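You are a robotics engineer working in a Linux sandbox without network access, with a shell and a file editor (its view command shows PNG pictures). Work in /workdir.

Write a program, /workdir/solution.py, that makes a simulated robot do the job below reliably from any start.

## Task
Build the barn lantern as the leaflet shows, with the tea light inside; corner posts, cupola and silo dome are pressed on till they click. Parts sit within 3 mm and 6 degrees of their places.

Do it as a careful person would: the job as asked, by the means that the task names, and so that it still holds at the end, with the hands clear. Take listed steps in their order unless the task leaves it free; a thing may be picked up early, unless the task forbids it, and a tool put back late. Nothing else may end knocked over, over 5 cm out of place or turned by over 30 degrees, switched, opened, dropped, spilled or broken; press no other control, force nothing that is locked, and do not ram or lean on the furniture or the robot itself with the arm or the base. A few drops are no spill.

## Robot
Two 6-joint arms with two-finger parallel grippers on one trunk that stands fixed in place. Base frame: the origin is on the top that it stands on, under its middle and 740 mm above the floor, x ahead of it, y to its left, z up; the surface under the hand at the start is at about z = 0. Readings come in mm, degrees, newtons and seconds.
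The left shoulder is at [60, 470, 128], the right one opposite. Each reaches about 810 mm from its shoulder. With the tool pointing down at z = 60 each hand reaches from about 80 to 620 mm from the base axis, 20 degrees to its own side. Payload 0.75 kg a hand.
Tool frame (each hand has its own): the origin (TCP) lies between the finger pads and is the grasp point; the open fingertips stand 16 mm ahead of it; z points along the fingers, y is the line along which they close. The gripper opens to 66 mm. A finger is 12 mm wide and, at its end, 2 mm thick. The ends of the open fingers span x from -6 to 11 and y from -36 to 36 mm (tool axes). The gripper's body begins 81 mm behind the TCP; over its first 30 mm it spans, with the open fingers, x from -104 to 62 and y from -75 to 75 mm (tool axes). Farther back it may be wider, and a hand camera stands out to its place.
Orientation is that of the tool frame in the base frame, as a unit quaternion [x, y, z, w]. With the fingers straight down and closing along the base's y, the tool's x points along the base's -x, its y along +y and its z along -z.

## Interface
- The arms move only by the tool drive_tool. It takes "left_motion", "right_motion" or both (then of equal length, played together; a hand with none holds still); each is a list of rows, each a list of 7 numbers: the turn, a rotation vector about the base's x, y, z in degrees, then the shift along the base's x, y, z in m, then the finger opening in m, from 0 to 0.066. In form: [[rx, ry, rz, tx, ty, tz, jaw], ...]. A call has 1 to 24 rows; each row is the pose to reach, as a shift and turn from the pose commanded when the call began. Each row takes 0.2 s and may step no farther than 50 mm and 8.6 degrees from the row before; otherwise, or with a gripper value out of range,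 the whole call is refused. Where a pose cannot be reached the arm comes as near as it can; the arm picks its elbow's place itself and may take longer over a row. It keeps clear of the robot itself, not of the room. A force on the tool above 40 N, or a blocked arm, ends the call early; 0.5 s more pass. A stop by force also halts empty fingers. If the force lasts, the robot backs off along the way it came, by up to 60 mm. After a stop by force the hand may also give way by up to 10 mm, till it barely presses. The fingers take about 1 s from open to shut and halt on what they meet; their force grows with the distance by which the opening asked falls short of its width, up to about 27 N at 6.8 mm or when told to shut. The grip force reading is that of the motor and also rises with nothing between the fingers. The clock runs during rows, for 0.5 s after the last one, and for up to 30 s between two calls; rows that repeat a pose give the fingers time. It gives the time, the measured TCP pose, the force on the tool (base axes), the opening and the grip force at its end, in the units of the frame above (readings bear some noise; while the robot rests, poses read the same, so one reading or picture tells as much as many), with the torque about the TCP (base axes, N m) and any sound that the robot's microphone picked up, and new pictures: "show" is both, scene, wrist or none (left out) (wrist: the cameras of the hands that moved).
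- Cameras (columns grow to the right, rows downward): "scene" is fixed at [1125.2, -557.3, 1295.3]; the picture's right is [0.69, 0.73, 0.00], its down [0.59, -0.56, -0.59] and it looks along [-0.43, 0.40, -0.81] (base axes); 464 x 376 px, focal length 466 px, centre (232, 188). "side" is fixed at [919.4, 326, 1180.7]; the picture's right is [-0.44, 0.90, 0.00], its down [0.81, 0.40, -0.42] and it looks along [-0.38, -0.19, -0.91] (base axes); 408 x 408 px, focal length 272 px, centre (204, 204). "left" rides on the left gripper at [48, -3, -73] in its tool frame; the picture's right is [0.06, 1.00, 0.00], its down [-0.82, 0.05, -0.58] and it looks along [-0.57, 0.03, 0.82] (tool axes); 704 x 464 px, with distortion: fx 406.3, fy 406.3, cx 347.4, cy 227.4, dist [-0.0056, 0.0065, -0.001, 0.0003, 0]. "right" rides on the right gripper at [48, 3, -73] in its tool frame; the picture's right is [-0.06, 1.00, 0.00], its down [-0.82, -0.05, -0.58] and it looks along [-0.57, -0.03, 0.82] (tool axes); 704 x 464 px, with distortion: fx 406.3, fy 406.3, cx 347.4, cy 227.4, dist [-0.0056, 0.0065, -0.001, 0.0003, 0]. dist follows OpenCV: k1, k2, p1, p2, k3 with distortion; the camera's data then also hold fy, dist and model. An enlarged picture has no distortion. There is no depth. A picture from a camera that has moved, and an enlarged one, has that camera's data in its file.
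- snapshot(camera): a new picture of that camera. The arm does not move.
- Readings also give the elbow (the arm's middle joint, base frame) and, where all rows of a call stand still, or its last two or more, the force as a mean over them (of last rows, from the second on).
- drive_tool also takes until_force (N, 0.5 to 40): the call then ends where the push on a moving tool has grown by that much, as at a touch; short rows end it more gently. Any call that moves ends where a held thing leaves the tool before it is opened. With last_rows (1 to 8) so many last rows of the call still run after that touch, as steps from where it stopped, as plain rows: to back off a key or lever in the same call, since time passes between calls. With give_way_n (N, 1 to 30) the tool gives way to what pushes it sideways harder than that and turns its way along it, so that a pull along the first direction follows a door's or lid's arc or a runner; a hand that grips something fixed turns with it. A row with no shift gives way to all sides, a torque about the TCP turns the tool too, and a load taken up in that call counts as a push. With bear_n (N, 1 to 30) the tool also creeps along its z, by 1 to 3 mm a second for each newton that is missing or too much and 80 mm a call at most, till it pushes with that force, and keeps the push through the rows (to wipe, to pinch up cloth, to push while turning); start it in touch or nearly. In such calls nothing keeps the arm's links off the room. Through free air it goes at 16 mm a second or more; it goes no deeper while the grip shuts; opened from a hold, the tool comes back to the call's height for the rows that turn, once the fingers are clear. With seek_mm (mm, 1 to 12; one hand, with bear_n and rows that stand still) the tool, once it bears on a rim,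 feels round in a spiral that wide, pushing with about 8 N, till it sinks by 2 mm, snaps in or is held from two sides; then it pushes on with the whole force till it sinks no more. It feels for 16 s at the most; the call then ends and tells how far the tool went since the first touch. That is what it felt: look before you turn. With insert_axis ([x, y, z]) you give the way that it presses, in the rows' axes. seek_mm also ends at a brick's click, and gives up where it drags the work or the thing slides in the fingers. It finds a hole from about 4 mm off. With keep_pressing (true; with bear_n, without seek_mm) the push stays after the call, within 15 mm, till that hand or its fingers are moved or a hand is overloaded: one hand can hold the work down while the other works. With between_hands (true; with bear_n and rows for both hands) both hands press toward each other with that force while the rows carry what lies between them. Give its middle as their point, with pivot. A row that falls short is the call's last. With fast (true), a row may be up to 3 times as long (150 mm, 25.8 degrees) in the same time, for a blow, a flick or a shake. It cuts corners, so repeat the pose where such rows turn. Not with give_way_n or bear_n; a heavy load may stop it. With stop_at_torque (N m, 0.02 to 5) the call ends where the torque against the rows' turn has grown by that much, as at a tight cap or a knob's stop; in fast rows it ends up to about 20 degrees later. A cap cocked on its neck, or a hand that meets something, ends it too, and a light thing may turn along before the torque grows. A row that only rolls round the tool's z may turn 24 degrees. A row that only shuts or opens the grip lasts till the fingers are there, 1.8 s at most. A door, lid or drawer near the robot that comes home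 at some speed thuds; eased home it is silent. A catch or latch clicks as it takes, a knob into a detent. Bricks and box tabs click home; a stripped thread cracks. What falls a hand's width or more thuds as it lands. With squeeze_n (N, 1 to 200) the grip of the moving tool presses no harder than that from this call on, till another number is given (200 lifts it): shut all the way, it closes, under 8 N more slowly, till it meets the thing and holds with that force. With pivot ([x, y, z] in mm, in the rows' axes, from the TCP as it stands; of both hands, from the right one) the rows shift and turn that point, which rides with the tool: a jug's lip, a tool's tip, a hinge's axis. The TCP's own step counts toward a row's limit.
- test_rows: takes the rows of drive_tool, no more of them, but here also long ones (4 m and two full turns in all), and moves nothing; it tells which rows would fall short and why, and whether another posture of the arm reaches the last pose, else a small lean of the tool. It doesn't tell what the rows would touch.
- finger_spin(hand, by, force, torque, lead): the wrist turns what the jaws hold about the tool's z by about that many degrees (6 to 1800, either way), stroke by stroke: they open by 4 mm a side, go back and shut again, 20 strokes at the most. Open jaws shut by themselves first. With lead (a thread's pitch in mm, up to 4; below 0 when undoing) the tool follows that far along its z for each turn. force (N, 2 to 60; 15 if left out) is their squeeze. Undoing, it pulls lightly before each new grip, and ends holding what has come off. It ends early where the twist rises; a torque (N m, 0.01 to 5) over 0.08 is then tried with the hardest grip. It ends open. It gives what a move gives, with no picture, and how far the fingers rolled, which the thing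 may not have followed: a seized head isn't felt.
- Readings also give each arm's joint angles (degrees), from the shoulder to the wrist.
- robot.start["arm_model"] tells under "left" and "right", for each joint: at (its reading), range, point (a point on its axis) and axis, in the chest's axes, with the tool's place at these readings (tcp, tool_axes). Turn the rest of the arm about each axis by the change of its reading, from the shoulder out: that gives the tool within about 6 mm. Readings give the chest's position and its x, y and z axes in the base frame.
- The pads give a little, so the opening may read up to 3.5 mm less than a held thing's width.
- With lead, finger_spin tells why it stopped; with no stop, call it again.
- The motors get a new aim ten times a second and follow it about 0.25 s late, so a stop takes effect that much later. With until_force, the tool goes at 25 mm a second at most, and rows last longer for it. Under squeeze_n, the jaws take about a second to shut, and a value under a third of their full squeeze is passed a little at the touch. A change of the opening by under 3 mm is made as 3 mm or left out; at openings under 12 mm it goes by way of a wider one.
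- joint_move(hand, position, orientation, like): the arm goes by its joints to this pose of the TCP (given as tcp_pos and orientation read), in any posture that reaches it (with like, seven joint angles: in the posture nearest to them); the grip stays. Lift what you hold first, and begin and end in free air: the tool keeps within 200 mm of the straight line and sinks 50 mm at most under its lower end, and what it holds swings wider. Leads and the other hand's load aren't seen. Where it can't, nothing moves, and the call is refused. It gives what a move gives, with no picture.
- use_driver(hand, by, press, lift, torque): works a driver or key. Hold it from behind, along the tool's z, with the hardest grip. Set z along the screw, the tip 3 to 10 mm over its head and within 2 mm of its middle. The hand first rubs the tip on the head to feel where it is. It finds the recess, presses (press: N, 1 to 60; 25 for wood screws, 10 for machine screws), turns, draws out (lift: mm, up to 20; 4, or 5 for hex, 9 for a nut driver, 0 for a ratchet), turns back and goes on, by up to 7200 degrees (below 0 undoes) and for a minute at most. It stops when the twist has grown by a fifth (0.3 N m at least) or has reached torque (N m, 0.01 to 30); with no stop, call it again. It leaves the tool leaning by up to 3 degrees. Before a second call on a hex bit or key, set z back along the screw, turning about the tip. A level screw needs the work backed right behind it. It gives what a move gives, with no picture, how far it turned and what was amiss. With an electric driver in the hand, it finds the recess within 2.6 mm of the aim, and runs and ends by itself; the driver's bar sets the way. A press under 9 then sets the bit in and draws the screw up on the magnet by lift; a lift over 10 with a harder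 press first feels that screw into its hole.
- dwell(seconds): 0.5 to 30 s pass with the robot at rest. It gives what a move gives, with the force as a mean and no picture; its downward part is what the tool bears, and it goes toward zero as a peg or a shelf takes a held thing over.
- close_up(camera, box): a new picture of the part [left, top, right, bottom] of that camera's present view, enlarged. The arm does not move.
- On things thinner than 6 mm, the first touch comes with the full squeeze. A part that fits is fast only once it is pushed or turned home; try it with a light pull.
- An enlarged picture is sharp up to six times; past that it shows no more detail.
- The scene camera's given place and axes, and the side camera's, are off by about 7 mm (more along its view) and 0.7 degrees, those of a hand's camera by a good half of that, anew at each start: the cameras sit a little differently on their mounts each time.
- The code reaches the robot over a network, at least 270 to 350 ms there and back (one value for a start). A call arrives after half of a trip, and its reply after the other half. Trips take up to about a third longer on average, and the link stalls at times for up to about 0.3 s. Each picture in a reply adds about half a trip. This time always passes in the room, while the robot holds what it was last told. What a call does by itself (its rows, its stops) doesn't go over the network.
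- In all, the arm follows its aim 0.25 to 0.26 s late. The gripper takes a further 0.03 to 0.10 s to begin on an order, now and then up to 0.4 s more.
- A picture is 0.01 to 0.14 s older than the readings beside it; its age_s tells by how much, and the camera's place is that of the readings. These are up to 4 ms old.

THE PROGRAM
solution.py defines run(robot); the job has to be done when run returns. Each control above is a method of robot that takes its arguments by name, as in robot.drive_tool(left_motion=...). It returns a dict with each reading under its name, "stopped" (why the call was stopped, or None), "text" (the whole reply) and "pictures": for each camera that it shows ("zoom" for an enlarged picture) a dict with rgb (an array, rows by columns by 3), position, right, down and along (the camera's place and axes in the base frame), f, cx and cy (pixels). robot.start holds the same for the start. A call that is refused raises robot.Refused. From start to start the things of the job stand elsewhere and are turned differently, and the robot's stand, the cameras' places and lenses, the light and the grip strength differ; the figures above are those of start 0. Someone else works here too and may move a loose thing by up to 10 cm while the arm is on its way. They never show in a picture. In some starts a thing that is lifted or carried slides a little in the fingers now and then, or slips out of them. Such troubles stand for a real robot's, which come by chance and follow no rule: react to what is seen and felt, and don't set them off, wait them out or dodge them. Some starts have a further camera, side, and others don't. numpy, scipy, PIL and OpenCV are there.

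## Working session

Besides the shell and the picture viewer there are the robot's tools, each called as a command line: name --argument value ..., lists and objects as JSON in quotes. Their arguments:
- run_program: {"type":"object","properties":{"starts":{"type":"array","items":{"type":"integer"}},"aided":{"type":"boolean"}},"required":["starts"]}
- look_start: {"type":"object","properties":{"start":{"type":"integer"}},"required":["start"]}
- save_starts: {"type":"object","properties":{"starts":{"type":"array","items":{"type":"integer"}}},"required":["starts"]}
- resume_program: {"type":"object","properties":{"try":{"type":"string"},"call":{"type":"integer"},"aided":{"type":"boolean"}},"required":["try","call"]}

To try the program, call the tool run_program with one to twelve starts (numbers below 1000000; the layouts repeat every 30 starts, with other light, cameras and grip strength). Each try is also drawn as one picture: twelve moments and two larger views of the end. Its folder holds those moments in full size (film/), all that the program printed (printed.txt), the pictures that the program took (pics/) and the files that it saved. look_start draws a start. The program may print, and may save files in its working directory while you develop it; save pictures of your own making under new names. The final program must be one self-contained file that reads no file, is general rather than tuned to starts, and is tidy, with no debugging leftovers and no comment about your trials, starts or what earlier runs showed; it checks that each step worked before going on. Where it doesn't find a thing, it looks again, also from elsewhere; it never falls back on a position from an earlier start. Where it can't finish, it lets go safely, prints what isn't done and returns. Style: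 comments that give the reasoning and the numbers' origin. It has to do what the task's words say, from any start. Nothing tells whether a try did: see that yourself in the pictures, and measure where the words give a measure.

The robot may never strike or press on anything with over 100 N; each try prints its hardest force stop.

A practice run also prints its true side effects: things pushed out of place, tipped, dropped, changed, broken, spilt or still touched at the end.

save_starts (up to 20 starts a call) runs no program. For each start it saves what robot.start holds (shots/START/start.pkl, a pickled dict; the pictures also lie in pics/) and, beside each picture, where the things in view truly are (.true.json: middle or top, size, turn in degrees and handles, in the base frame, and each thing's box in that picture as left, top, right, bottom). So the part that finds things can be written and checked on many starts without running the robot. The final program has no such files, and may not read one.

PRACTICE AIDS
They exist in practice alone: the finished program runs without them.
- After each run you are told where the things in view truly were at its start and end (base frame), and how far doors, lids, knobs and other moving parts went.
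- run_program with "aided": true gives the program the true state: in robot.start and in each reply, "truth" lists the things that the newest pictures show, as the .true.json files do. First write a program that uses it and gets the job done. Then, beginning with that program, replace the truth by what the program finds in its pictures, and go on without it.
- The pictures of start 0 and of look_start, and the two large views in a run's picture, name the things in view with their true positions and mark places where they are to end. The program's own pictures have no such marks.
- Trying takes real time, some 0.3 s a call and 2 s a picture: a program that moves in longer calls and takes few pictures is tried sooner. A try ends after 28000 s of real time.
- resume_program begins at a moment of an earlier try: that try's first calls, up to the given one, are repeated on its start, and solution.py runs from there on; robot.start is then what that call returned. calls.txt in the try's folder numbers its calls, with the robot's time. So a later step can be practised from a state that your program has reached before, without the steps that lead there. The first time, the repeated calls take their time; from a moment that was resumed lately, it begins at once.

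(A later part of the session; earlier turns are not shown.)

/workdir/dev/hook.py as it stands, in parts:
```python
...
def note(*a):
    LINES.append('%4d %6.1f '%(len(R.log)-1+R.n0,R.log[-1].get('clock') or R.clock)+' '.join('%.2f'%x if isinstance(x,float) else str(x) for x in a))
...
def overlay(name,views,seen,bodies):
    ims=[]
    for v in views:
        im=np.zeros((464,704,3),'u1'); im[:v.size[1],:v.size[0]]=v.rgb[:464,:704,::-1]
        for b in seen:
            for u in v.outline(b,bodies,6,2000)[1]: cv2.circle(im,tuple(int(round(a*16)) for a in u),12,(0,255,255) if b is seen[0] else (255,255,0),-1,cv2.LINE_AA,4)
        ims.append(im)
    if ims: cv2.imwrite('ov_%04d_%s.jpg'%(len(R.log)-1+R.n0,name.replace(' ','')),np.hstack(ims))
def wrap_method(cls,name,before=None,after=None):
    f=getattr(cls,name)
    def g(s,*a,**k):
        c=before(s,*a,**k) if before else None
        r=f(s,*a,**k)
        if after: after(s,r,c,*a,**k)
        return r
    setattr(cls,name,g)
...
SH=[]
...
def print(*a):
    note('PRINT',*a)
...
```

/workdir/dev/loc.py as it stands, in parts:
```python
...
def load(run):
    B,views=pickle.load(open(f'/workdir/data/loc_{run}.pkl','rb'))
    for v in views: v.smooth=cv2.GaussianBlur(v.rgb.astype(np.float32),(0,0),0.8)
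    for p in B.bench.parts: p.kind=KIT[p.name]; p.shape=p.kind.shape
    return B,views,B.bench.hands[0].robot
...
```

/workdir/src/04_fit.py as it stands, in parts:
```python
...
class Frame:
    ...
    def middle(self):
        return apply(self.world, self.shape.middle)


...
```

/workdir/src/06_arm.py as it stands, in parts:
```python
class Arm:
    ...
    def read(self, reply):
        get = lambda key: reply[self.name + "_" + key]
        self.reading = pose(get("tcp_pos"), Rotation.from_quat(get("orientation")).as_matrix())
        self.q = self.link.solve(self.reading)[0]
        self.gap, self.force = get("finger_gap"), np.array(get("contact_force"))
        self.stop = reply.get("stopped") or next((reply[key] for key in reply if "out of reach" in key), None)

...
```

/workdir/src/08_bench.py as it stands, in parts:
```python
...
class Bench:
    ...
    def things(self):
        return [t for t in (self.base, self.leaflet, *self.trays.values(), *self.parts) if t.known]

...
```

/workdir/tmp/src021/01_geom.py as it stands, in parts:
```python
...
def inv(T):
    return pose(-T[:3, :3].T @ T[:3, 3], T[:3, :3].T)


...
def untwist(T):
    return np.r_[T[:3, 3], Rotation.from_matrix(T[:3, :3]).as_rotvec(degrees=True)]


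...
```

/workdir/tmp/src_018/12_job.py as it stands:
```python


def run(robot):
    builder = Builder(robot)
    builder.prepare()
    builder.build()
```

```bash
cd /workdir && cat dev/hook.py && cat n.sh build.sh
```

```text
# ======== dev hooks ========
import pickle,time,traceback,sys,base64,zlib,os
np.set_printoptions(precision=2,suppress=True,linewidth=200)
NAMES={'barn yard base':'base','barn rear wall':'rear wall','led tea light':'tea light','barn silo':'silo','barn door wall':'door wall','barn cupola':'cupola','picket fence':'fence','fish weather vane':'vane','barn side wall':'side wall','silo dome':'dome','barn corner post':'post','barn roof':'roof'}
RESUME=None; STOP_AFTER=None; LINES=[]
def note(*a):
    LINES.append('%4d %6.1f '%(len(R.log)-1+R.n0,R.log[-1].get('clock') or R.clock)+' '.join('%.2f'%x if isinstance(x,float) else str(x) for x in a))
class Rec:
    def __init__(s,r): s.r=r; s.start=r.start; s.Refused=r.Refused; s.log=[]; s.tag=None; s.truth=[]; s.n0=0; s.clock=0; s.states={}; s.add('start',r.start,{})
    def add(s,what,r,k):
        d={a:b for a,b in r.items() if a!='pictures'}; d['pics']={c:{a:b for a,b in p.items() if a!='rgb'} for c,p in (r.get('pictures') or {}).items()}
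        d.update(what=what,n=len(s.log),args=k,tag=s.tag,cam=k.get('camera'),wall=time.time(),cpu=time.process_time()); s.log.append(d)
        s.clock=r.get('clock') or s.clock
        if r.get('truth') and d['pics']: s.truth=r['truth']+[t for t in s.truth if t['name'] not in [u['name'] for u in r['truth']]]
        if len(s.log)>1:
            if r.get('stopped'): note('STOP',r['stopped'])
            for l in r.get('text','').split('\n'):
                if any(w in l.lower() for w in ('sound','click','thud','crack','heard','short')): note('TEXT',l[:200])
        return r
    def __getattr__(s,n): return lambda **k: s.add(n,getattr(s.r,n)(**k),k)
    def save(s): pickle.dump(s.log,open('log.pkl','wb')); pickle.dump(s.states,open('states.pkl','wb')); open('notes.txt','w').write('\n'.join(LINES)+'\n')
def terr(p):
    c=[t for t in R.truth if NAMES.get(t['name'])==p.name]
    if not c: return '-'
    t=min(c,key=lambda t:np.linalg.norm(p.middle-t['centre']))
    return 'err %s tilt %.0f/%s'%((p.middle-t['centre']).round(1),angle_between(p.world[:3,2],UP),t.get('tilt'))
def overlay(name,views,seen,bodies):
    ims=[]
    for v in views:
        im=np.zeros((464,704,3),'u1'); im[:v.size[1],:v.size[0]]=v.rgb[:464,:704,::-1]
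        for b in seen:
            for u in v.outline(b,bodies,6,2000)[1]: cv2.circle(im,tuple(int(round(a*16)) for a in u),12,(0,255,255) if b is seen[0] else (255,255,0),-1,cv2.LINE_AA,4)
        ims.append(im)
    if ims: cv2.imwrite('ov_%04d_%s.jpg'%(len(R.log)-1+R.n0,name.replace(' ','')),np.hstack(ims))
def wrap_method(cls,name,before=None,after=None):
    f=getattr(cls,name)
    def g(s,*a,**k):
        c=before(s,*a,**k) if before else None
        r=f(s,*a,**k)
        if after: after(s,r,c,*a,**k)
        return r
    setattr(cls,name,g)
def rel(part,seat): return untwist(inv(seat.world)@seat.alike(part.world))
SH=[]
_agreement=agreement
def agreement(*a):
    SH.append(_agreement(*a)); return SH[-1]
def a_gauge(s,r,c,views,part,seat=None,*a,**k):
    s.share,s.tries=max(SH),len(SH)
    P=part.parent.world@pose(PAD) if part.parent else pose(part.middle)
    note('  gauge',part.name,'' if r else 'FAILED','ag',float(s.share),'v%d'%len(views),'t%d'%s.tries,'chg',untwist(inv(P)@part.world@inv(c[0])@P).round(1),terr(part),*(('seat',rel(part,seat).round(1),'base',untwist(inv(c[1])@s.bench.base.world)[[0,1,5]].round(1)) if seat else ()))
    overlay(part.name,views[1::2],[part]+(s.bench.lantern() if seat else []),s.bench.things())
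wrap_method(Eyes,'gauge',lambda s,v,p,*a,**k:(p.world,s.bench.base.world,SH.clear()),a_gauge)
wrap_method(Eyes,'take_stock',None,lambda s,r,c:note('stock',*['%s:%s'%(p.name,terr(p) if p.known else 'UNKNOWN') for p in s.bench.parts if not p.known or p.kind.stands],*[(h.name,h.offsets.round(1).tolist()) for h in s.bench.hands]))
wrap_method(Eyes,'check_base',lambda s,*a:s.bench.base.world,lambda s,r,c,*a:note('  base at',s.bench.base.middle.round(),round(yaw_of(s.bench.base.world)),'chg',untwist(inv(c)@s.bench.base.world).round(1),terr(s.bench.base)))
wrap_method(Eyes,'locate',None,lambda s,r,c,p,*a:note('  locate',p.name,r,p.middle.round(),terr(p)))
wrap_method(Builder,'pick',lambda s,h,p,g:p.world,lambda s,r,c,h,p,g:note('  picked',p.name,'gap',h.gap,'off',untwist(inv(c@g.tool@pose(PAD))@h.tool@pose(PAD))[:3].round(1)))
def b_carry(s,p): note('CARRY',p.part.name,p.hand.name,'cost',float(p.cost),'slant',round(angle_between(p.grasp.tool[:3,2],-UP)),'from',p.part.middle.round(),'to',p.seat.middle.round(),'' if p.seat.parent else 'DETOUR')
def a_carry(s,r,c,p):
    if STOP_AFTER and STOP_AFTER(s,p): raise KeyboardInterrupt
wrap_method(Builder,'carry_out',b_carry,a_carry)
TRACE=None
def tr(s,push=0): TRACE.append('(%.1f %.1f %.1f%s)'%(*(apply(s.tool,TRACE[0][1])-apply(*TRACE[0])),' p%.0f'%push if push else ''))
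def b_lower(s,home,at,*a):
    global TRACE; TRACE=[(home,at)]; tr(s)
def a_lower(s,r,c,*a):
    global TRACE; T=TRACE[1:]; note('  sink','CLICK'*s.bench.clicked,*(T if len(T)<8 else T[:2]+['..%d..'%(len(T)-6)]+T[-4:]),'f%.0f'%s.force[2]); TRACE=None
def a_follow(s,r,c,path,push=0,**k):
    if TRACE: tr(s,push)
wrap_method(Hand,'sink',b_lower,a_lower); wrap_method(Arm,'follow',None,a_follow)
def state(B):
    b=B.bench; st=dict(R.start0); st['pictures']={c:{**{k:v for k,v in p.items() if k!='rgb'},'shape':np.shape(p['rgb'])} for c,p in st['pictures'].items()}; st.pop('truth',0)
    return dict(start=st,clock=R.clock,hands=[{k:getattr(h,k) for k in ('offsets','root','learnt','aim','aim_known','jaw','q','gap')}|{'m':h.mount.local} for h in b.hands],scene=B.eyes.scene.lens.camera.local,
        things=[(t.world,t.known) for t in (b.base,b.leaflet,*b.trays.values(),*b.parts)],seats=[(b.parts.index(x.part),x.clicked) if x.part else None for x in b.seats])
def restore(B,S):
    b=B.bench
    for h,d in zip(b.hands,S['hands']):
        for k,v in d.items(): setattr(h,k,v)
        h.mount.local=d['m']; h.frame.local=h.tool
    B.eyes.scene.lens.camera.local=S['scene']
    for t,(T,k) in zip((b.base,b.leaflet,*b.trays.values(),*b.parts),S['things']): t.put(T); t.known=k
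    for x,i in zip(b.seats,S['seats']):
        if i is not None: x.clicked=i[1]; x.fill(b.parts[i[0]])
def b_fill(s,seats,*a):
    R.states[len(R.log)-1+R.n0]=pickle.loads(pickle.dumps(state(s))); note('STEP',seats[0].name,len(seats)); R.save()
wrap_method(Builder,'look_round',b_fill)
wrap_method(Eyes,'calibrate',None,lambda s,r,c:note('CAL',r,MISS[0].round(1)))
MISS=[np.zeros(1)]
wrap_method(Eyes,'solve_arms',None,lambda s,r,c,*a:MISS.__setitem__(0,r))
wrap_method(Eyes,'seek',lambda s,p:note('SEEK',p.name))
wrap_method(Builder,'press_home',lambda s,x:note('PRESS',x.name))
wrap_method(Builder,'confirm',None,lambda s,r,c,h,p,x,**k:note('DONE',p.name,'clicked' if x.clicked else untwist(inv(x.home)@x.local).round(1)))
wrap_method(Builder,'finish',None,lambda s,r,c:_print('seats',sum(x.done for x in s.bench.seats),'setbacks',sum('Setback' in l for l in LINES)))
_print=print
def print(*a):
    note('PRINT',*a)
_run=run
def run(robot):
    global R
    R=Rec(robot)
    if RESUME:
        SS=pickle.loads(zlib.decompress(base64.b64decode(RESUME)))
        n0,S=min(SS,key=lambda x:abs(x[1]['clock']-robot.start['clock']))
        R.n0=n0; st=dict(S['start']); st['pictures']={c:dict(p,rgb=np.zeros(p['shape'],'u1')) for c,p in st['pictures'].items()}; R.start=st
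        Builder.prepare=lambda B:restore(B,S)
    R.start0=R.start
    try: _run(R)
    except KeyboardInterrupt: pass
    except Exception as e: note('EXC',*[f.name+':'+f.line[:50] for f in traceback.extract_tb(e.__traceback__)[-4:] if f.name!='g'],repr(e)); _print('EXC',repr(e))
    finally: R.save(); _print('cpu %.0f wall %.0f'%(time.process_time(),R.log[-1]['wall']-R.log[0]['wall']))
#!/bin/bash
# n.sh run [from-call] [to-call] [width]
awk -v a=${2:-0} -v b=${3:-99999} '$1>=a && $1<=b' runs/$1/notes.txt | grep -v ' stock ' | cut -c1-5,12- | sed 's/  */ /g; s/\[ /[/g; s/ base \[.*//; s/\.\([] ]\)/\1/g; s/ \]/]/g; s/-0\([] ]\)/0\1/g; s/\([ (\[-]\)0\./\1./g' | cut -c1-${4:-260}
#!/bin/bash
# build.sh [extra dev files]  -> solution.py
cd /workdir; cat src/*.py "$@" > solution.py; python3 -c "import ast;ast.parse(open('solution.py').read())"; wc -l solution.py
```

```bash
cd /workdir && cat src/09_eyes.py
```

```text
# ----------------------------------------------------------------------------
# Finding things, and finding out where the cameras and hands truly are
# ----------------------------------------------------------------------------

SURE = 0.68                                   # agreement of a true match; chance reaches about 0.55
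LIKELY, CERTAIN = 0.75, 0.85
LEVEL = (15, 15, 0.01, 0.01, 0.01, 5)         # the play of what lies flat on the table
LOOSE = (5, 5, 3, 8, 8, 15)                   # the play of a part, which may lean on a tray's edge
SEATED = (1, 1, 1, 1.5, 1.5, 1.5)
HELD = (3, 1.5, 3, 4, 10, 4)                  # in the tool's axes; a part swivels most about the closing line


def around(centre, reach, step, heights=(0,)):
    return lattice(centre[0] + steps(reach[0], step), centre[1] + steps(reach[1], step), heights)


def yawed(middle, reach, step):
    return [turn("z", middle + yaw) for yaw in steps(reach, step)]


class Eyes:
    def __init__(self, robot, bench):
        self.bench = bench
        self.scene = Camera(robot, "scene", Frame(camera_pose(robot.start["pictures"]["scene"])))
        self.lookouts = [self.scene.lens.eye]
        self.laden = {}  # a tray is easiest to know together with what stands in it
        for side, tray in bench.trays.items():
            members = [(tray.shape, np.eye(4))] + [(KIT[name].shape, T) for name, T in tray_layout(side)]
            self.laden[tray] = Frame(np.eye(4), tray, joined(members))

    def overview(self, point=None, half=0.0):
        return View(self.scene.take(point, half), self.scene.lens.camera, self.bench.screens())

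    def visit(self, hand, point, distances=(300, 380), elevations=(45, 60, 75), liking=lambda q, eyes: 0):
        """Takes the hand to where it sees the point. Tells whether it found such a place."""
        q, cost, eyes = hand.viewpoints(point, distances, elevations)
        order = np.argsort(cost + np.abs((q - hand.q) / hand.PACE).max(1) / 40 - liking(q, eyes)) if len(q) else []
        free = (q[i] for i in order if hand.clearance(q[i], 66, enough=20) >= 20)
        for path in filter(None, map(hand.route, itertools.islice(free, 12))):
            hand.follow(path)
            if hand.jaw < 66:
                hand.fingers(66)
            return True
        return False

    def survey(self, centre, reach):
        """Views of a stretch of the table, from the hand on that side and from the scene camera."""
        hand, earlier, views = self.bench.free_hand(centre), cKDTree(self.lookouts), []

        def liking(q, eyes):  # steep, near, and from elsewhere than in earlier surveys
            return (3 * unit(eyes - point)[:, 2] - np.linalg.norm(eyes - point, axis=1) / 200
                    + np.minimum(earlier.query(eyes)[0], 120) / 60)

        hand.other.park()
        for k, x in enumerate(centre[0] + np.linspace(-1, 1, int(reach[0] // 80) + 1) * 0.62 * reach[0]):
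            for y in (centre[1] + np.linspace(-1, 1, max(int(reach[1] // 110), 2)) * 0.45 * reach[1])[::(-1) ** k]:
                point = np.array([x, y, 20])
                views += hand.look() if self.visit(hand, point, liking=liking) else []
        self.lookouts += [view.eye for view in views]
        hand.park()
        return views + [self.overview(np.r_[centre[:2], 20], max(reach))]

    def find_fixtures(self):
        """Finds the base, the trays and the leaflet in the scene camera's picture."""
        bench, view = self.bench, self.overview()
        for thing, centre, reach, turns in (
                (bench.base, (510, 0), (200, 300), yawed(0, 180, 7.5)),
                (bench.leaflet, (290, 0), (150, 250), yawed(0, 33, 3)),
                *[(tray, (500, 290 * side), (180, 250), yawed(0, 36, 4)) for side, tray in bench.trays.items()]):
            body, matches = self.laden.get(thing, thing), []
            for hint in search([view], body, turns, around(centre, reach, 7), LEVEL, [], 6, 250):
                closer = self.overview(apply(hint.pose, body.shape.middle), 1.2 * body.shape.radius)
                matches += search([closer], body, yawed(yaw_of(hint.pose), 6, 2), around(hint.pose[:2, 3], (21, 21), 3),
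                                  LEVEL, [], 2.5, tries=2)[:1]
                if matches[-1].agreement > SURE:
                    break
            thing.local, thing.known = max(matches, key=lambda match: match.sharpness).pose, True

    def fit_mount(self, hand, pictures):
        """A hand camera sits up to 12 mm off its told place; its own open fingers show where."""
        pair = joined((finger.shape, finger.local) for finger in gripper(None, hand.gap)[:2])
        pair.middle = PAD
        # In the mean of several pictures, the fingers stand dark against a blur.
        grey = np.mean([picture["rgb"] for picture in pictures], axis=(0, 3))
        level = cv2.threshold(np.uint8(grey), 0, 255, cv2.THRESH_OTSU)[0]
        shadow = View(dict(pictures[0], rgb=np.dstack([np.clip(grey - level, -20, 15)] * 3)), Frame(hand.told_mount))
        match = search([shadow], Frame(np.eye(4), None, pair), [shift(0, 0, z) for z in steps(18, 2)],
                       around((0, 0), (14, 12), 1), (5, 5, 5, 0.4, 0.4, 0.4), [], 1.2)[0]
        return inv(match.pose) @ hand.told_mount

    def sight_base(self, hand, seen):
        """Looks at the base from a posture unlike those before. Returns the view and the camera's pose on the base."""
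        base = self.bench.base
        if seen:
            liking = lambda q, eyes: np.linalg.norm((q[:, None] - seen) / (15, 20, 25, 40, 30, 60), axis=2).min(1)
        else:
            liking = lambda q, eyes: 3 * unit(eyes - base.middle)[:, 2]
        self.visit(hand, base.middle, (220, 300, 380)[len(seen) < 3:], (35, 50, 65, 80), liking)
        view, reach = hand.look()[0], 100 if len(seen) < 2 else 60
        places = around(base.world[:2, 3], (reach, reach), 4, (-16, 0, 16))
        match = search([view], base, yawed(yaw_of(base.world), 9, 3), places, (20, 20, 20, 4, 4, 4),
                       self.bench.things(), 3.5, 250, 2)[0]
        return view, inv(match.pose) @ view.camera.world if match.agreement > SURE else None

    def solve_arms(self, sightings, mounts):
        """Joint offsets, foot poses, camera turns and the base's pose that explain all sightings best."""
        base, hands = self.bench.base, self.bench.hands
        spread, start = np.tile([1.5, 2, 2, 3, 3, 3, 5, 5, 2, 0.5, 0.5, 0.3, 0.3, 0.3], 2), base.local

        def misses(x):
            base.local = start @ flat(x[-3], x[-2], 0, x[-1])
            for hand, v in zip(hands, (x[:-3] * spread).reshape(2, -1)):
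                foot = pose(hand.link.shoulder)
                hand.offsets, hand.root = v[:6], foot @ twist(np.r_[v[6:11], 0]) @ inv(foot)
                hand.mount.local = pose(PAD) @ twist(np.r_[0, 0, 0, v[11:]]) @ pose(-PAD) @ mounts[hand]
                hand.frame.local = hand.tool
            errors = np.array([untwist(inv(base.local) @ hand.place(q) @ hand.mount.local @ inv(camera))
                               for hand, q, camera in sightings]) / (0.4, 0.4, 0.4, 0.2, 0.2, 0.12)
            # Gear play puts a posture off now and then; such a sighting counts for little.
            errors /= (1 + (errors ** 2).mean(1, keepdims=True) / 4) ** 0.3
            return np.r_[errors.ravel(), x[:-3]]

        self.unknowns = least_squares(misses, np.r_[self.unknowns[:-3], 0, 0, 0], xtol=1e-4, max_nfev=25).x
        return np.abs(misses(self.unknowns)[:-len(spread)]).reshape(-1, 6).max(1)

    def calibrate(self):
        """The hands are some degrees from where they are read; views of the base tell by how much.

        Tells whether all sightings and the scene camera agree in the end.
        """
        bench, base, camera = self.bench, self.bench.base, self.scene.lens.camera
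        for hand in bench.hands:
            hand.fingers(66)
        mounts, sightings = {hand: self.fit_mount(hand, [hand.camera.take()]) for hand in bench.hands}, []
        self.unknowns, as_seen = np.zeros(31), base.middle
        for hand in sorted(bench.hands, key=lambda hand: np.linalg.norm(hand.link.shoulder - base.middle)):
            seen, pictures, first = [], [], len(sightings)
            while len(sightings) < first + 9:
                if len(seen) == 16:
                    return False
                view, sighting = self.sight_base(hand, seen)
                seen.append(hand.q)
                pictures.append(view.picture)
                if sighting is not None:
                    sightings.append((hand, hand.q, sighting))
                    mounts[hand], before = self.fit_mount(hand, pictures), base.world
                    misses = self.solve_arms(sightings, mounts)
                    for thing in bench.leaflet, *bench.trays.values():  # the scene camera erred alike on these
                        thing.local = base.world @ inv(before) @ thing.local
            hand.park()
            if np.median(misses[first:]) > 3:
                return False
        told = camera.local
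        swing = np.degrees(np.cross(unit(as_seen - told[:3, 3]), unit(base.middle - told[:3, 3])))
        camera.local = pose(told[:3, 3], (twist(np.r_[0, 0, 0, swing]) @ told)[:3, :3])
        return agreement(fit([self.overview(base.middle, 130)], [base], {camera: (7, 7, 15, 0.7, 0.7, 0.7)},
                             bench.things(), (6, 3, 1.5)), base) > SURE

    def locate(self, part, views, centre, reach, ruled_out=()):
        """Seeks a part in these views, in every way that it can lie. Returns the agreement; 0 if not found."""
        kind, others = part.kind, [thing for thing in self.bench.things() if thing is not part]
        places = around(centre, reach, 4 if kind.shape.radius > 45 else 3)
        raised = places + self.bench.ground(places)[:, None] * UP
        # It may sit in a holder or in a seat, which the shapes have no holes for.
        homes = [tray.world @ T for side, tray in self.bench.trays.items() for name, T in tray_layout(side)
                 if name == part.name] + [seat.world for seat in self.bench.next_seats() if seat.name == part.name]
        matches = [search(views, part, [T], np.zeros((1, 3)), SEATED, others, 1.5)[0] for T in homes]
        taken = [other.middle for other in others if other.name == part.name] + list(ruled_out)
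        anew = lambda match: all(np.linalg.norm(apply(match.pose, kind.shape.middle) - at) > 8 for at in taken)
        leaning = [(turn("y", 18), places)] * (kind.ways == Kind.ROUND)  # with one side on a tray's edge
        # A small part is sought where most views show its colour, then where any does, then everywhere.
        rounds = [(0.45, CERTAIN), (0.01, CERTAIN), (0, LIKELY)] if kind.hue else [(0, CERTAIN)]
        for (share, enough), (R, spots) in itertools.product(rounds, [(R, raised) for R in kind.rests] + leaning):
            if any(match.agreement > enough for match in filter(anew, matches)):
                break
            ways = kind.ways if abs(R[2, 2]) > 0.99 else 1
            yaws = np.arange(0, 360 / ways, max(5, min(15, 320 // kind.shape.radius)))
            turns = [resting(kind.shape, turn("z", yaw) @ R) for yaw in yaws]
            if share:
                spots = spots[coloured(views, spots + apply(turns[0], kind.shape.middle), kind.hue, share, others)]
            if len(spots):
                matches += [match for match in search(views, part, turns, spots, LOOSE, others, 2.5, 200)
                            if separation([Frame(match.pose, None, kind.shape)], others) > -4.5]
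        best = max(filter(anew, matches), key=lambda match: match.sharpness * match.agreement, default=None)
        part.known = bool(best and best.agreement > SURE)
        if part.known:
            part.put(best.pose)
        return best.agreement if part.known else 0.0

    def take_stock(self):
        """Finds everything on the table."""
        bench, camera = self.bench, self.scene.lens.camera
        told, grow = camera.local, bench.leaflet.grow
        with bench.keeping_high():
            bench.leaflet.grow = 40  # before the calibration, a hand may be that far off
            for _ in range(4):
                camera.local = told
                bench.park()
                self.find_fixtures()
                if self.calibrate():
                    break
            else:
                raise Setback("the cameras don't agree on where the base stands")
            self.find_fixtures()
            bench.leaflet.grow = 20
            views = sum((self.survey(tray.middle - (30, 0, 0), (230, 220)) for tray in bench.trays.values()), [])
            bench.leaflet.grow = grow
        fixtures = [bench.base, bench.leaflet, *self.laden.values()]
        free = dict.fromkeys([bench.base, bench.leaflet, *bench.trays.values()], LEVEL)
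        fit(views, fixtures, {**free, **cameras_of(views), camera: (5, 5, 10, 0.3, 0.3, 0.3)}, fixtures, (4, 2, 1))
        for side, tray in bench.trays.items():
            for name, holder in tray_layout(side):
                part = next(part for part in bench.loose(name) if not part.known)
                share, part.local = refit(views, part, tray.world @ holder, SEATED, bench.things(), (2.5, 1))
                part.known = share > SURE
        unsure = [part for part in sorted(bench.parts, key=lambda part: -part.shape.radius)
                  if not part.known and self.locate(part, views, (470, 0), (280, 620)) < CERTAIN]
        for part in sorted(unsure, key=lambda part: part.known):
            with contextlib.suppress(Setback):  # it is sought again when it is needed
                if not (part.known and self.check_part(bench.free_hand(part.middle), part)):
                    self.seek(part)

    def close_looks(self, hand, bodies, count=2, elevations=(20, 35, 50, 65)):
        """Whole and enlarged views of these bodies, from where they are hidden least and from unlike sides."""
        points = np.vstack([apply(b.world, b.shape.cloud[::len(b.shape.cloud) // 25]) for b in bodies])
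        centre = (points.min(0) + points.max(0)) / 2
        hiders = [thing for thing in self.bench.things() if thing not in bodies] + hand.other.bodies()[:5]
        views = []

        def liking(q, eyes):
            spots, index = np.unique(eyes.round(1), axis=0, return_inverse=True)
            shown = unhidden(np.tile(points, (len(spots), 1)), np.repeat(spots, len(points), 0), hiders)
            shown = shown.reshape(len(spots), -1).mean(1)
            across = [np.linalg.norm(np.cross(unit(spots - centre), unit(view.eye - centre)), axis=1) for view in views]
            across = np.min(across, axis=0) if views else 0
            return (5 * shown / max(shown.max(), 0.1) + 4 * across
                    - np.linalg.norm(spots - centre, axis=1) / 200 - 2 * unit(spots - centre)[:, 2] ** 4)[index.ravel()]

        for _ in range(count):
            if self.visit(hand, centre, (180, 240, 320, 400), elevations, liking):
                views += self.look_at(hand, bodies)
        return views

    def inspect(self, hand, bodies):
        """Close looks from this hand, or else from the other one, or at least from the scene camera."""
        for looker in hand, hand.other:
            if not looker.load:
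                looker.other.park()
                if views := self.close_looks(looker, bodies, elevations=(30, 45, 60, 75)):
                    return views
        return [self.overview(bodies[0].middle, 130)]

    def look_at(self, hand, bodies):
        corners = np.vstack([apply(body.world, body.shape.corners) for body in bodies])
        centre = (corners.min(0) + corners.max(0)) / 2
        return hand.look(centre, (1000, np.linalg.norm(corners - centre, axis=1).max() + 8))

    def find_lantern(self, views, reach, yaw):
        """Seeks the base with all that stands on it, within so many mm and degrees. Tells whether it is found."""
        base, lantern = self.bench.base, self.bench.lantern()
        whole = Frame(base.world, None, joined((thing.shape, inv(base.world) @ thing.world) for thing in lantern))
        match = search(views, whole, yawed(yaw_of(base.world), yaw, 3), around(base.middle, (reach, reach), 4), LEVEL,
                       [thing for thing in self.bench.things() if thing not in lantern], 3, tries=3)[0]
        if match.agreement > SURE:
            base.put(match.pose)
        return match.agreement > SURE

    def check_base(self, hand):
        """Looks closely where the base stands; from afar first, if it may have been moved."""
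        bench, base = self.bench, self.bench.base
        if base.doubted:
            bench.park()
            self.find_lantern([self.overview(base.middle, 260)], 130, 180)
        views = self.inspect(hand, bench.lantern())
        base.doubted = not (self.find_lantern(views, 20, 12) or self.find_lantern(views, 130, 180))
        if base.doubted:
            raise Setback("the base is not to be seen")

    def gauge(self, views, part, seat=None):
        """Measures a part near where it is believed to be. Tells whether it is seen.

        With a seat, the lantern is fitted along with it, so that the cameras' errors cancel between them.
        """
        bench, holder, free = self.bench, part.parent, cameras_of(views)
        lantern = bench.lantern() if seat and seat.parent else []
        if lantern:
            free.update({**dict.fromkeys(seat.parent.chain(), SEATED), bench.base: np.divide(LEVEL, 5)})
        centre = holder.world @ pose(PAD) if holder else pose(part.middle)

        def trial(T):
            before, pivot = {frame: frame.local for frame in (part, *free)}, Frame(centre)
            part.put(T, pivot)
            report = fit(views, [part, *lantern], {pivot: HELD if holder else LOOSE, **free}, bench.things(),
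                         (5, 2.5, 1.2, 0.6))
            part.put(part.world, holder)
            after = {frame: frame.local for frame in before}
            for frame in before:
                frame.local = before[frame]
            return report, after

        report, poses = trial(part.world)
        if refuted(report, *lantern, below=SURE):
            bench.base.doubted = not self.find_lantern(views, 20, 12)
            if bench.base.doubted:
                raise Setback("the base is no longer where it was")
            report, poses = trial(part.world)
        if agreement(report, part) < CERTAIN:  # it may have slid and swivelled, along the fingers' faces or on the table
            plane = centre @ turn("x", 90 if holder else 0)
            turns = [plane @ R @ inv(plane) @ part.world for R in yawed(0, 25, 5)]
            places = around((0, 0), (14, 14), 2) @ plane[:3, :3].T
            other = trial(search(views, part, turns, places, SEATED, bench.things(), 2, tries=3)[0].pose)
            if agreement(other[0], part) > agreement(report, part) + 0.04:
                report, poses = other
        seen = agreement(report, part) > SURE
        for frame in poses if seen else ():
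            frame.local = poses[frame]
        return seen

    def check_part(self, hand, part):
        """Looks closely at a loose part. Tells whether it lies as it was believed to."""
        part.doubted = not self.gauge(self.inspect(hand, [part]), part)
        if part.kind.ways == Kind.ROUND:  # turned so that one of its pinches closes level
            part.put(part.world @ turn("z", np.degrees(np.arctan2(part.world[2, 1], part.world[2, 0]))))
        return not part.doubted

    def seek(self, part):
        """Looks for a part that has fallen or been moved: around where it was last, then all over the table."""
        bench = self.bench
        stretches = [((430, y), (300, 330)) for y in sorted((-330, 330), key=lambda y: abs(y - part.middle[1]))]
        for centre, reach in [(part.middle, (130, 130))] * bool(part.known) + stretches:
            bench.park()
            with bench.keeping_high():
                views = self.survey(centre, reach)
            ruled_out = []
            while len(ruled_out) < 3 and self.locate(part, views, centre, reach, ruled_out):
                ruled_out.append(part.middle)
                if self.check_part(bench.free_hand(part.middle), part):
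                    return
        part.known = part.doubted = False
        raise Setback(f"the {part.name} is not to be seen")

    def check_tray(self, tray):
        """A tray is light and may have been pushed, with all that is on it. Returns the view of it."""
        bench, view = self.bench, self.overview(tray.middle - (30, 0, 0), 220)
        match = search([view], tray, yawed(yaw_of(tray.world), 6, 1.5), around(tray.middle, (21, 21), 3), LEVEL,
                       bench.things(), 3, tries=2)[0]
        if match.agreement > LIKELY and np.abs(apply(match.pose - tray.world, tray.shape.corners)).max() > 4:
            for part in bench.loose():
                if (np.abs(apply(inv(tray.world), part.middle)[:2]) < tray.shape.high[:2]).all():
                    part.put(match.pose @ inv(tray.world) @ part.world)
            tray.put(match.pose)
        return view

    def watch(self, views):
        """Follows what somebody has moved, lest a hand runs into it. Tells whether anything was moved."""
        bench, moved = self.bench, False
        for part in [part for part in bench.loose() if part.known and part.kind.stands]:
            before, middle = part.local, part.middle
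            gone = refuted(fit(views, [part], {part: (3, 3, 3, 2, 2, 2)}, bench.things(), (4, 2)), part)
            if gone and self.locate(part, [*views, self.overview(middle, 150)], middle, (130, 130)) > LIKELY \
                    and np.linalg.norm(part.middle - middle) > 8:
                moved = part.doubted = True
            else:
                part.local, part.known = before, True
        return moved
```

```bash
cd /workdir && cat src/11_build.py src/12_job.py
```

```text
# ----------------------------------------------------------------------------
# Building: one hand carries a part, and the other one watches it from the side
# ----------------------------------------------------------------------------

class Builder:
    def __init__(self, robot):
        self.bench = Bench(robot)
        self.eyes = Eyes(robot, self.bench)
        self.troubles = Setback, robot.Refused
        self.base_to_move = True

    def approach(self, hand, part, grasp, short=0.0):
        """Brings the fingers to a pose on the part, or so many mm short of it. Returns the tool's pose for it."""
        hand.other.park()
        hand.fingers(grasp.opening)
        hand.travel(hand.solve(part.world @ grasp.tool @ shift(0, 0, -APPROACH))[0])
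        views = self.eyes.look_at(hand, [part])
        if refuted(fit(views, [part], cameras_of(views), self.bench.things(), (3, 1.2, 0.6)), part):
            part.chain()[-1].doubted = True
            raise Setback(f"the {part.name} is no longer where it was")
        if self.eyes.watch(views[:1]):
            raise Setback(f"something near the {part.name} has been moved")
        # That look also tells how far this hand is off in this very posture.
        T = hand.tool @ inv(views[0].camera.parent.world) @ part.world @ grasp.tool
        for back, within in (20, 2), (short, 0.8):
            hand.straight(T @ shift(0, 0, -back), 4)
            if not hand.settle(T @ shift(0, 0, -back), within=within):
                raise Setback(f"something keeps the fingers from the {part.name}")
        return T

    def pick(self, hand, part, grasp):
        self.approach(hand, part, grasp)
        hand.fingers(0)
        if not max(0.78 * grasp.width - 3, 1.5) < hand.gap < grasp.width + 2:
            gap, part.doubted = hand.gap, True
            self.let_go(hand, grasp.opening)
            raise Setback(f"the fingers have shut to {gap:.0f} mm, which isn't the {part.name}")
        hand.load, part.parent, part.local = part, hand.frame, inv(grasp.tool)

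    def let_go(self, hand, opening):
        hand.straight(shift(0, 0, -1) @ hand.tool)  # it stays down but ends its push, or it would jump
        if hand.load:
            hand.drop_load()
        hand.fingers(opening)
        hand.straight(hand.tool @ shift(0, 0, -APPROACH), 5)

    def tool_for(self, plan, height):
        """The tool's pose that holds the part so high above its seat."""
        T = shift(0, 0, height) @ plan.seat.world @ plan.spin @ inv(plan.part.local)
        if plan.hand.solve(T)[1] < -10:
            raise Setback(f"the seat of the {plan.part.name} has got out of reach")
        return T

    def line_up(self, plan):
        """Holds the part above its seat, and measures it there from three sides."""
        hand, part, seat = plan.hand, plan.part, plan.seat
        for _ in range(3):
            hand.straight(self.tool_for(plan, seat.entry + HOVER), 5)
            before = apply(part.world, part.shape.corners)
            views = self.eyes.close_looks(hand.other, [part, seat]) or [self.eyes.overview(part.middle, 100)]
            if not self.eyes.gauge(views + self.eyes.look_at(hand, [part, seat]), part, seat):
                raise Setback(f"the {part.name} is not to be seen in the fingers")
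            if np.abs(apply(part.world, part.shape.corners) - before).max() < 7:
                break

    def glance(self, part, seat):
        """Measures a part against its seat with both hands' cameras, from where they are."""
        views = [view for hand in self.bench.hands for view in self.eyes.look_at(hand, [part, seat])]
        return self.eyes.gauge(views, part, seat)

    def insert(self, plan):
        """Tries the mouth of the seat lightly until the part goes in, and leads it down. Tells whether it is in."""
        hand, part, seat = plan.hand, plan.part, plan.seat
        self.bench.clicked = False
        for _ in range(6):
            hand.straight(self.tool_for(plan, seat.entry + 4), 3)
            self.glance(part, seat)
            foot, home = part.local[:3, 3], self.tool_for(plan, 0)
            hand.settle(shift(0, 0, seat.entry + 3) @ home, foot, 0.7)
            height = hand.sink(home, foot, (0, 0, 1, 2), seat.entry - 4)
            # The fence's slot has 0.4 mm of play and no chamfer, so the fence is rubbed across it.
            for across in (1.2, 2.5, 0, -1.2, -2.5, 0) if part.name == "fence" else ():
                if seat.entry - 3.5 < height < seat.entry + 3:
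                    height = hand.sink(pose(across * seat.world[:3, 1]) @ home, foot, (2,), seat.entry - 4)
            if height < seat.entry - 3.5:
                height = hand.sink(home, foot, (0, 1) if not seat.parent else (1, 3) if part.kind.clicks else (1, 3, 5, 7))
                self.glance(part, seat)  # it may have slid in the fingers, and then sits deeper than it feels
                return self.bench.clicked or min(height, part.middle[2] - seat.middle[2]) < 3
        return False

    def place(self, plan):
        hand, part, seat = plan.hand, plan.part, plan.seat
        hand.travel(hand.solve(self.tool_for(plan, seat.entry + HOVER))[0])
        for _ in range(3):
            self.line_up(plan)
            if self.insert(plan):
                break
        else:
            raise Setback(f"the {part.name} doesn't go into its seat")
        if seat.parent and part.kind.clicks:  # from about 20 N on, it would slide through the fingers
            hand.sink(self.tool_for(plan, 0), part.local[:3, 3], (6, 9, 12, 15), -1.5)
        self.let_go(hand, plan.grasp.opening)
        if seat in self.bench.seats:
            seat.clicked = self.bench.clicked and bool(part.kind.clicks)
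            self.confirm(hand, part, seat)

    def confirm(self, hand, part, seat, glance=True):
        """Makes sure that a part sits in its seat; where a glance leaves doubt, by looks from elsewhere."""
        inspected = lambda looker: self.eyes.gauge(self.eyes.inspect(looker, [seat]), part, seat) and seat.holds(part)
        if not (seat.clicked or (glance and self.glance(part, seat) and seat.holds(part))
                or inspected(hand) or inspected(hand.other)):
            raise Setback(f"the {part.name} doesn't sit in its place")
        seat.fill(part)

    def press_home(self, seat):
        """Presses a seated part with the fingertips, ever harder, till it clicks."""
        hand, grasp = best_press(self.bench, seat.part)
        T = self.approach(hand, seat.part, grasp, short=3)
        self.bench.clicked = False
        seat.presses += 1
        with contextlib.suppress(Setback):  # the robot's own stop at 40 N ends the hardest press
            hand.sink(T, PAD, [0, *range(2, 33 if seat.presses == 1 else 42, 3)], -6)
        self.let_go(hand, grasp.opening)
        seat.clicked, part = self.bench.clicked, seat.part
        seat.clear()
        self.confirm(hand, part, seat)
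        # A click may go unheard. Before it, a part stands 1.2 to 1.5 mm proud.
        seat.clicked |= (seat.local - seat.home)[2, 3] < 0.5

    def carry_out(self, plan):
        """Takes a part to its seat. If that fails twice, the part is put back where it was."""
        hand, part = plan.hand, plan.part
        back = plan._replace(seat=Seat(part.name, None, part.world, entry=12), spin=np.eye(4))
        on_base = self.bench.ground(part.middle[None])[0] == YARD
        self.pick(hand, part, plan.grasp)
        raised = shift(0, 0, max(LIFT, on_base * (part.kind.entry + HOVER))) @ hand.tool
        for attempt, aim in enumerate((plan, plan, back)):
            try:
                if attempt == 0:
                    hand.straight(raised, 4)
                elif attempt == 1:
                    self.bench.park()
                    self.eyes.check_base(hand.other)
                return self.place(aim)
            except self.troubles as trouble:
                if not hand.load or aim is back:
                    raise
                print(f"Setback: {trouble}.")

    def set_down(self, hand):
        """Lowers what a hand still holds until it rests on something, and lets go."""
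        part, self.bench.clicked = hand.load, False
        with contextlib.suppress(*self.troubles):
            hand.sink(shift(0, 0, -apply(part.world, part.shape.cloud)[:, 2].min()) @ hand.tool, PAD, (0, 1, 2))
        part.doubted = True
        self.let_go(hand, hand.gap + 16)

    def move_base(self):
        """Shifts and turns the base to where the hands reach the seats that are left."""
        base, self.base_to_move = self.bench.base, True
        moves, again = base_moves(self.bench)
        for hand, grasp, path in moves:
            self.eyes.check_base(hand)
            self.pick(hand, base, grasp)
            lift = path[0, 2, 3]
            hand.straight(shift(0, 0, lift) @ hand.tool, 4)
            marks = [hand.q] + [hand.solve(T @ inv(base.local))[0] for T in path[1:]]
            hand.follow([q for a, b in zip(marks, marks[1:]) for q in np.linspace(a, b, 5)[1:]])
            hand.straight(shift(0, 0, -lift) @ path[-1] @ inv(base.local), 4)
            self.let_go(hand, grasp.opening)
            self.eyes.check_base(hand)
        self.base_to_move = again

    def look_round(self, seats):
        """Brings the picture of the bench up to date, after a setback or in case somebody has moved a thing."""
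        bench, eyes = self.bench, self.eyes
        for hand in bench.hands:
            if hand.load:
                self.set_down(hand)
        if bench.base.doubted:
            eyes.check_base(bench.free_hand(bench.base.middle))
        eyes.watch([eyes.check_tray(tray) for tray in bench.trays.values()])
        for part in bench.loose():
            if part.doubted or (not part.known and part.name in [seat.name for seat in seats]):
                eyes.seek(part)

    def bring_to_hand(self, plan):
        """Sets the part down elsewhere for as long as that eases its way to the seat. Returns the plan for that way."""
        bench, part, goal = self.bench, plan.part, plan.seat
        for stop in range(4):
            if not self.eyes.check_part(bench.free_hand(part.middle) if plan.cost > AWKWARD else plan.hand, part):
                raise Setback(f"the {part.name} is no longer where it was")
            seat = first_seat(bench, part, goal)
            plan = best_plan(bench, part, part.world, seat)
            ways = detours(bench, part, seat) if plan.cost > AWKWARD and stop < 3 else []
            if not ways or cheapest(ways).cost > plan.cost - 0.7:
                return plan
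            self.carry_out(cheapest(ways))

    def make_room(self):
        """Moves the base to a good stance, and then takes away the parts that the lantern would hem in there."""
        bench = self.bench
        self.move_base()
        for seat in bench.seats:
            for part in bench.loose(seat.name):
                if part.known and part.kind.stands and hemmed_in(bench, part, seat):
                    self.bring_to_hand(best_plan(bench, part, part.world, seat))

    def fill_one(self, seats):
        """Does the next piece of work on one of these seats."""
        bench = self.bench
        for seat in seats:
            if seat.part:
                return self.press_home(seat)
            for part in bench.loose(seat.name):
                if part.known and seat.holds(part):  # it has fallen into place
                    return self.confirm(bench.free_hand(seat.middle), part, seat, glance=False)
        plan = next_plan(bench, seats)
        if self.base_to_move or (plan.cost > AWKWARD and not plan.part.kind.stands):
            self.make_room()
            plan = next_plan(bench, seats)
        plan = self.bring_to_hand(plan)
        if plan.cost >= HOPELESS:
            bench.daring = min(bench.daring + 1.5, 4.5)  # the hand's shapes are generous, and all things give a little
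            raise Setback(f"no hand can take the {plan.part.name} to its seat")
        self.carry_out(plan)
        bench.daring = 0.0

    def prepare(self):
        for hand in self.bench.hands:
            hand.straight(shift(0, 0, max(330 - hand.tool[2, 3], 10)) @ hand.tool, 30)
        self.eyes.take_stock()

    def build(self):
        """Works through the leaflet, and gives up where ten tries in a row bring no seat nearer."""
        tries = collections.Counter()
        while seats := self.bench.next_seats():
            tries[tuple(seats)] += 1
            if tries[tuple(seats)] > 10:
                raise Setback(f"the {seats[0].name} can't be fitted")
            try:
                self.look_round(seats)
                self.fill_one(seats)
            except self.troubles as trouble:
                print(f"Setback: {trouble}.")
                with contextlib.suppress(*self.troubles):
                    if not any(hand.load for hand in self.bench.hands):
                        self.bench.park()

    def review(self):
        """The vane turns at a touch and the fence only stands in its slot, so these are looked at once more."""
        for seat in self.bench.seats:
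            if seat.name in ("vane", "fence"):
                part = seat.part
                seat.clear()
                with contextlib.suppress(*self.troubles):  # its seat then stays open for another round
                    self.confirm(self.bench.free_hand(seat.middle), part, seat, glance=False)

    def finish(self):
        """Lets go, takes the hands clear and tells what is not done."""
        for hand in self.bench.hands:
            with contextlib.suppress(*self.troubles):
                if hand.load:
                    self.set_down(hand)
                hand.park()
        for seat in self.bench.seats:
            if not seat.part:
                print(f"Not done: a {seat.name} is not in its place.")
            elif seat.kind.clicks and not seat.clicked:
                print(f"Not done: a {seat.name} is in its place but hasn't clicked.")


def run(robot):
    builder = Builder(robot)
    try:
        builder.prepare()
        builder.build()
        builder.review()
        builder.build()
    except builder.troubles as trouble:
        print(f"Giving up: {trouble}.")
    finally:
        builder.finish()
```

```bash
cd /workdir && python3 - <<'E'
s=open('dev/hook.py').read()
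add='''def a_tray(s,r,c,tray):
    if not np.allclose(c,tray.world):
        t=[t for t in R.truth if 'tray' in t['name']]
        t=min(t,key=lambda t:np.linalg.norm(tray.middle[:2]-np.array(t['centre'])[:2])) if t else None
        note('TRAY',untwist(inv(c)@tray.world).round(1),'err now',(tray.middle-t['centre']).round(1) if t else '-','ag',float(SH[-1]) if SH else 0.)
        overlay('tray',[r],[tray],s.bench.things())
wrap_method(Eyes,'check_tray',lambda s,t:t.world,a_tray)
'''
s=s.replace("wrap_method(Eyes,'seek',",add+"wrap_method(Eyes,'seek',")
open('dev/hook.py','w').write(s)
E
./build.sh dev/hook.py; python3 -c "
import json
d=json.load(open('shots/0/pics/000_scene.true.json')) if __import__('os').path.exists('shots/0/pics/000_scene.true.json') else None
print(d and [ (t['name'],t.get('centre')) for t in d][:30])"; ls shots/0; df -h /workdir | tail -1
```

```text
2347 solution.py
pics
start.pkl
/dev/vda        252G  8.7G   73G  11% /Traceback (most recent call last):
  File "<string>", line 4, in <module>
    print(d and [ (t['name'],t.get('centre')) for t in d][:30])
                   ~^^^^^^^^
TypeError: string indices must be integers, not 'str'
```

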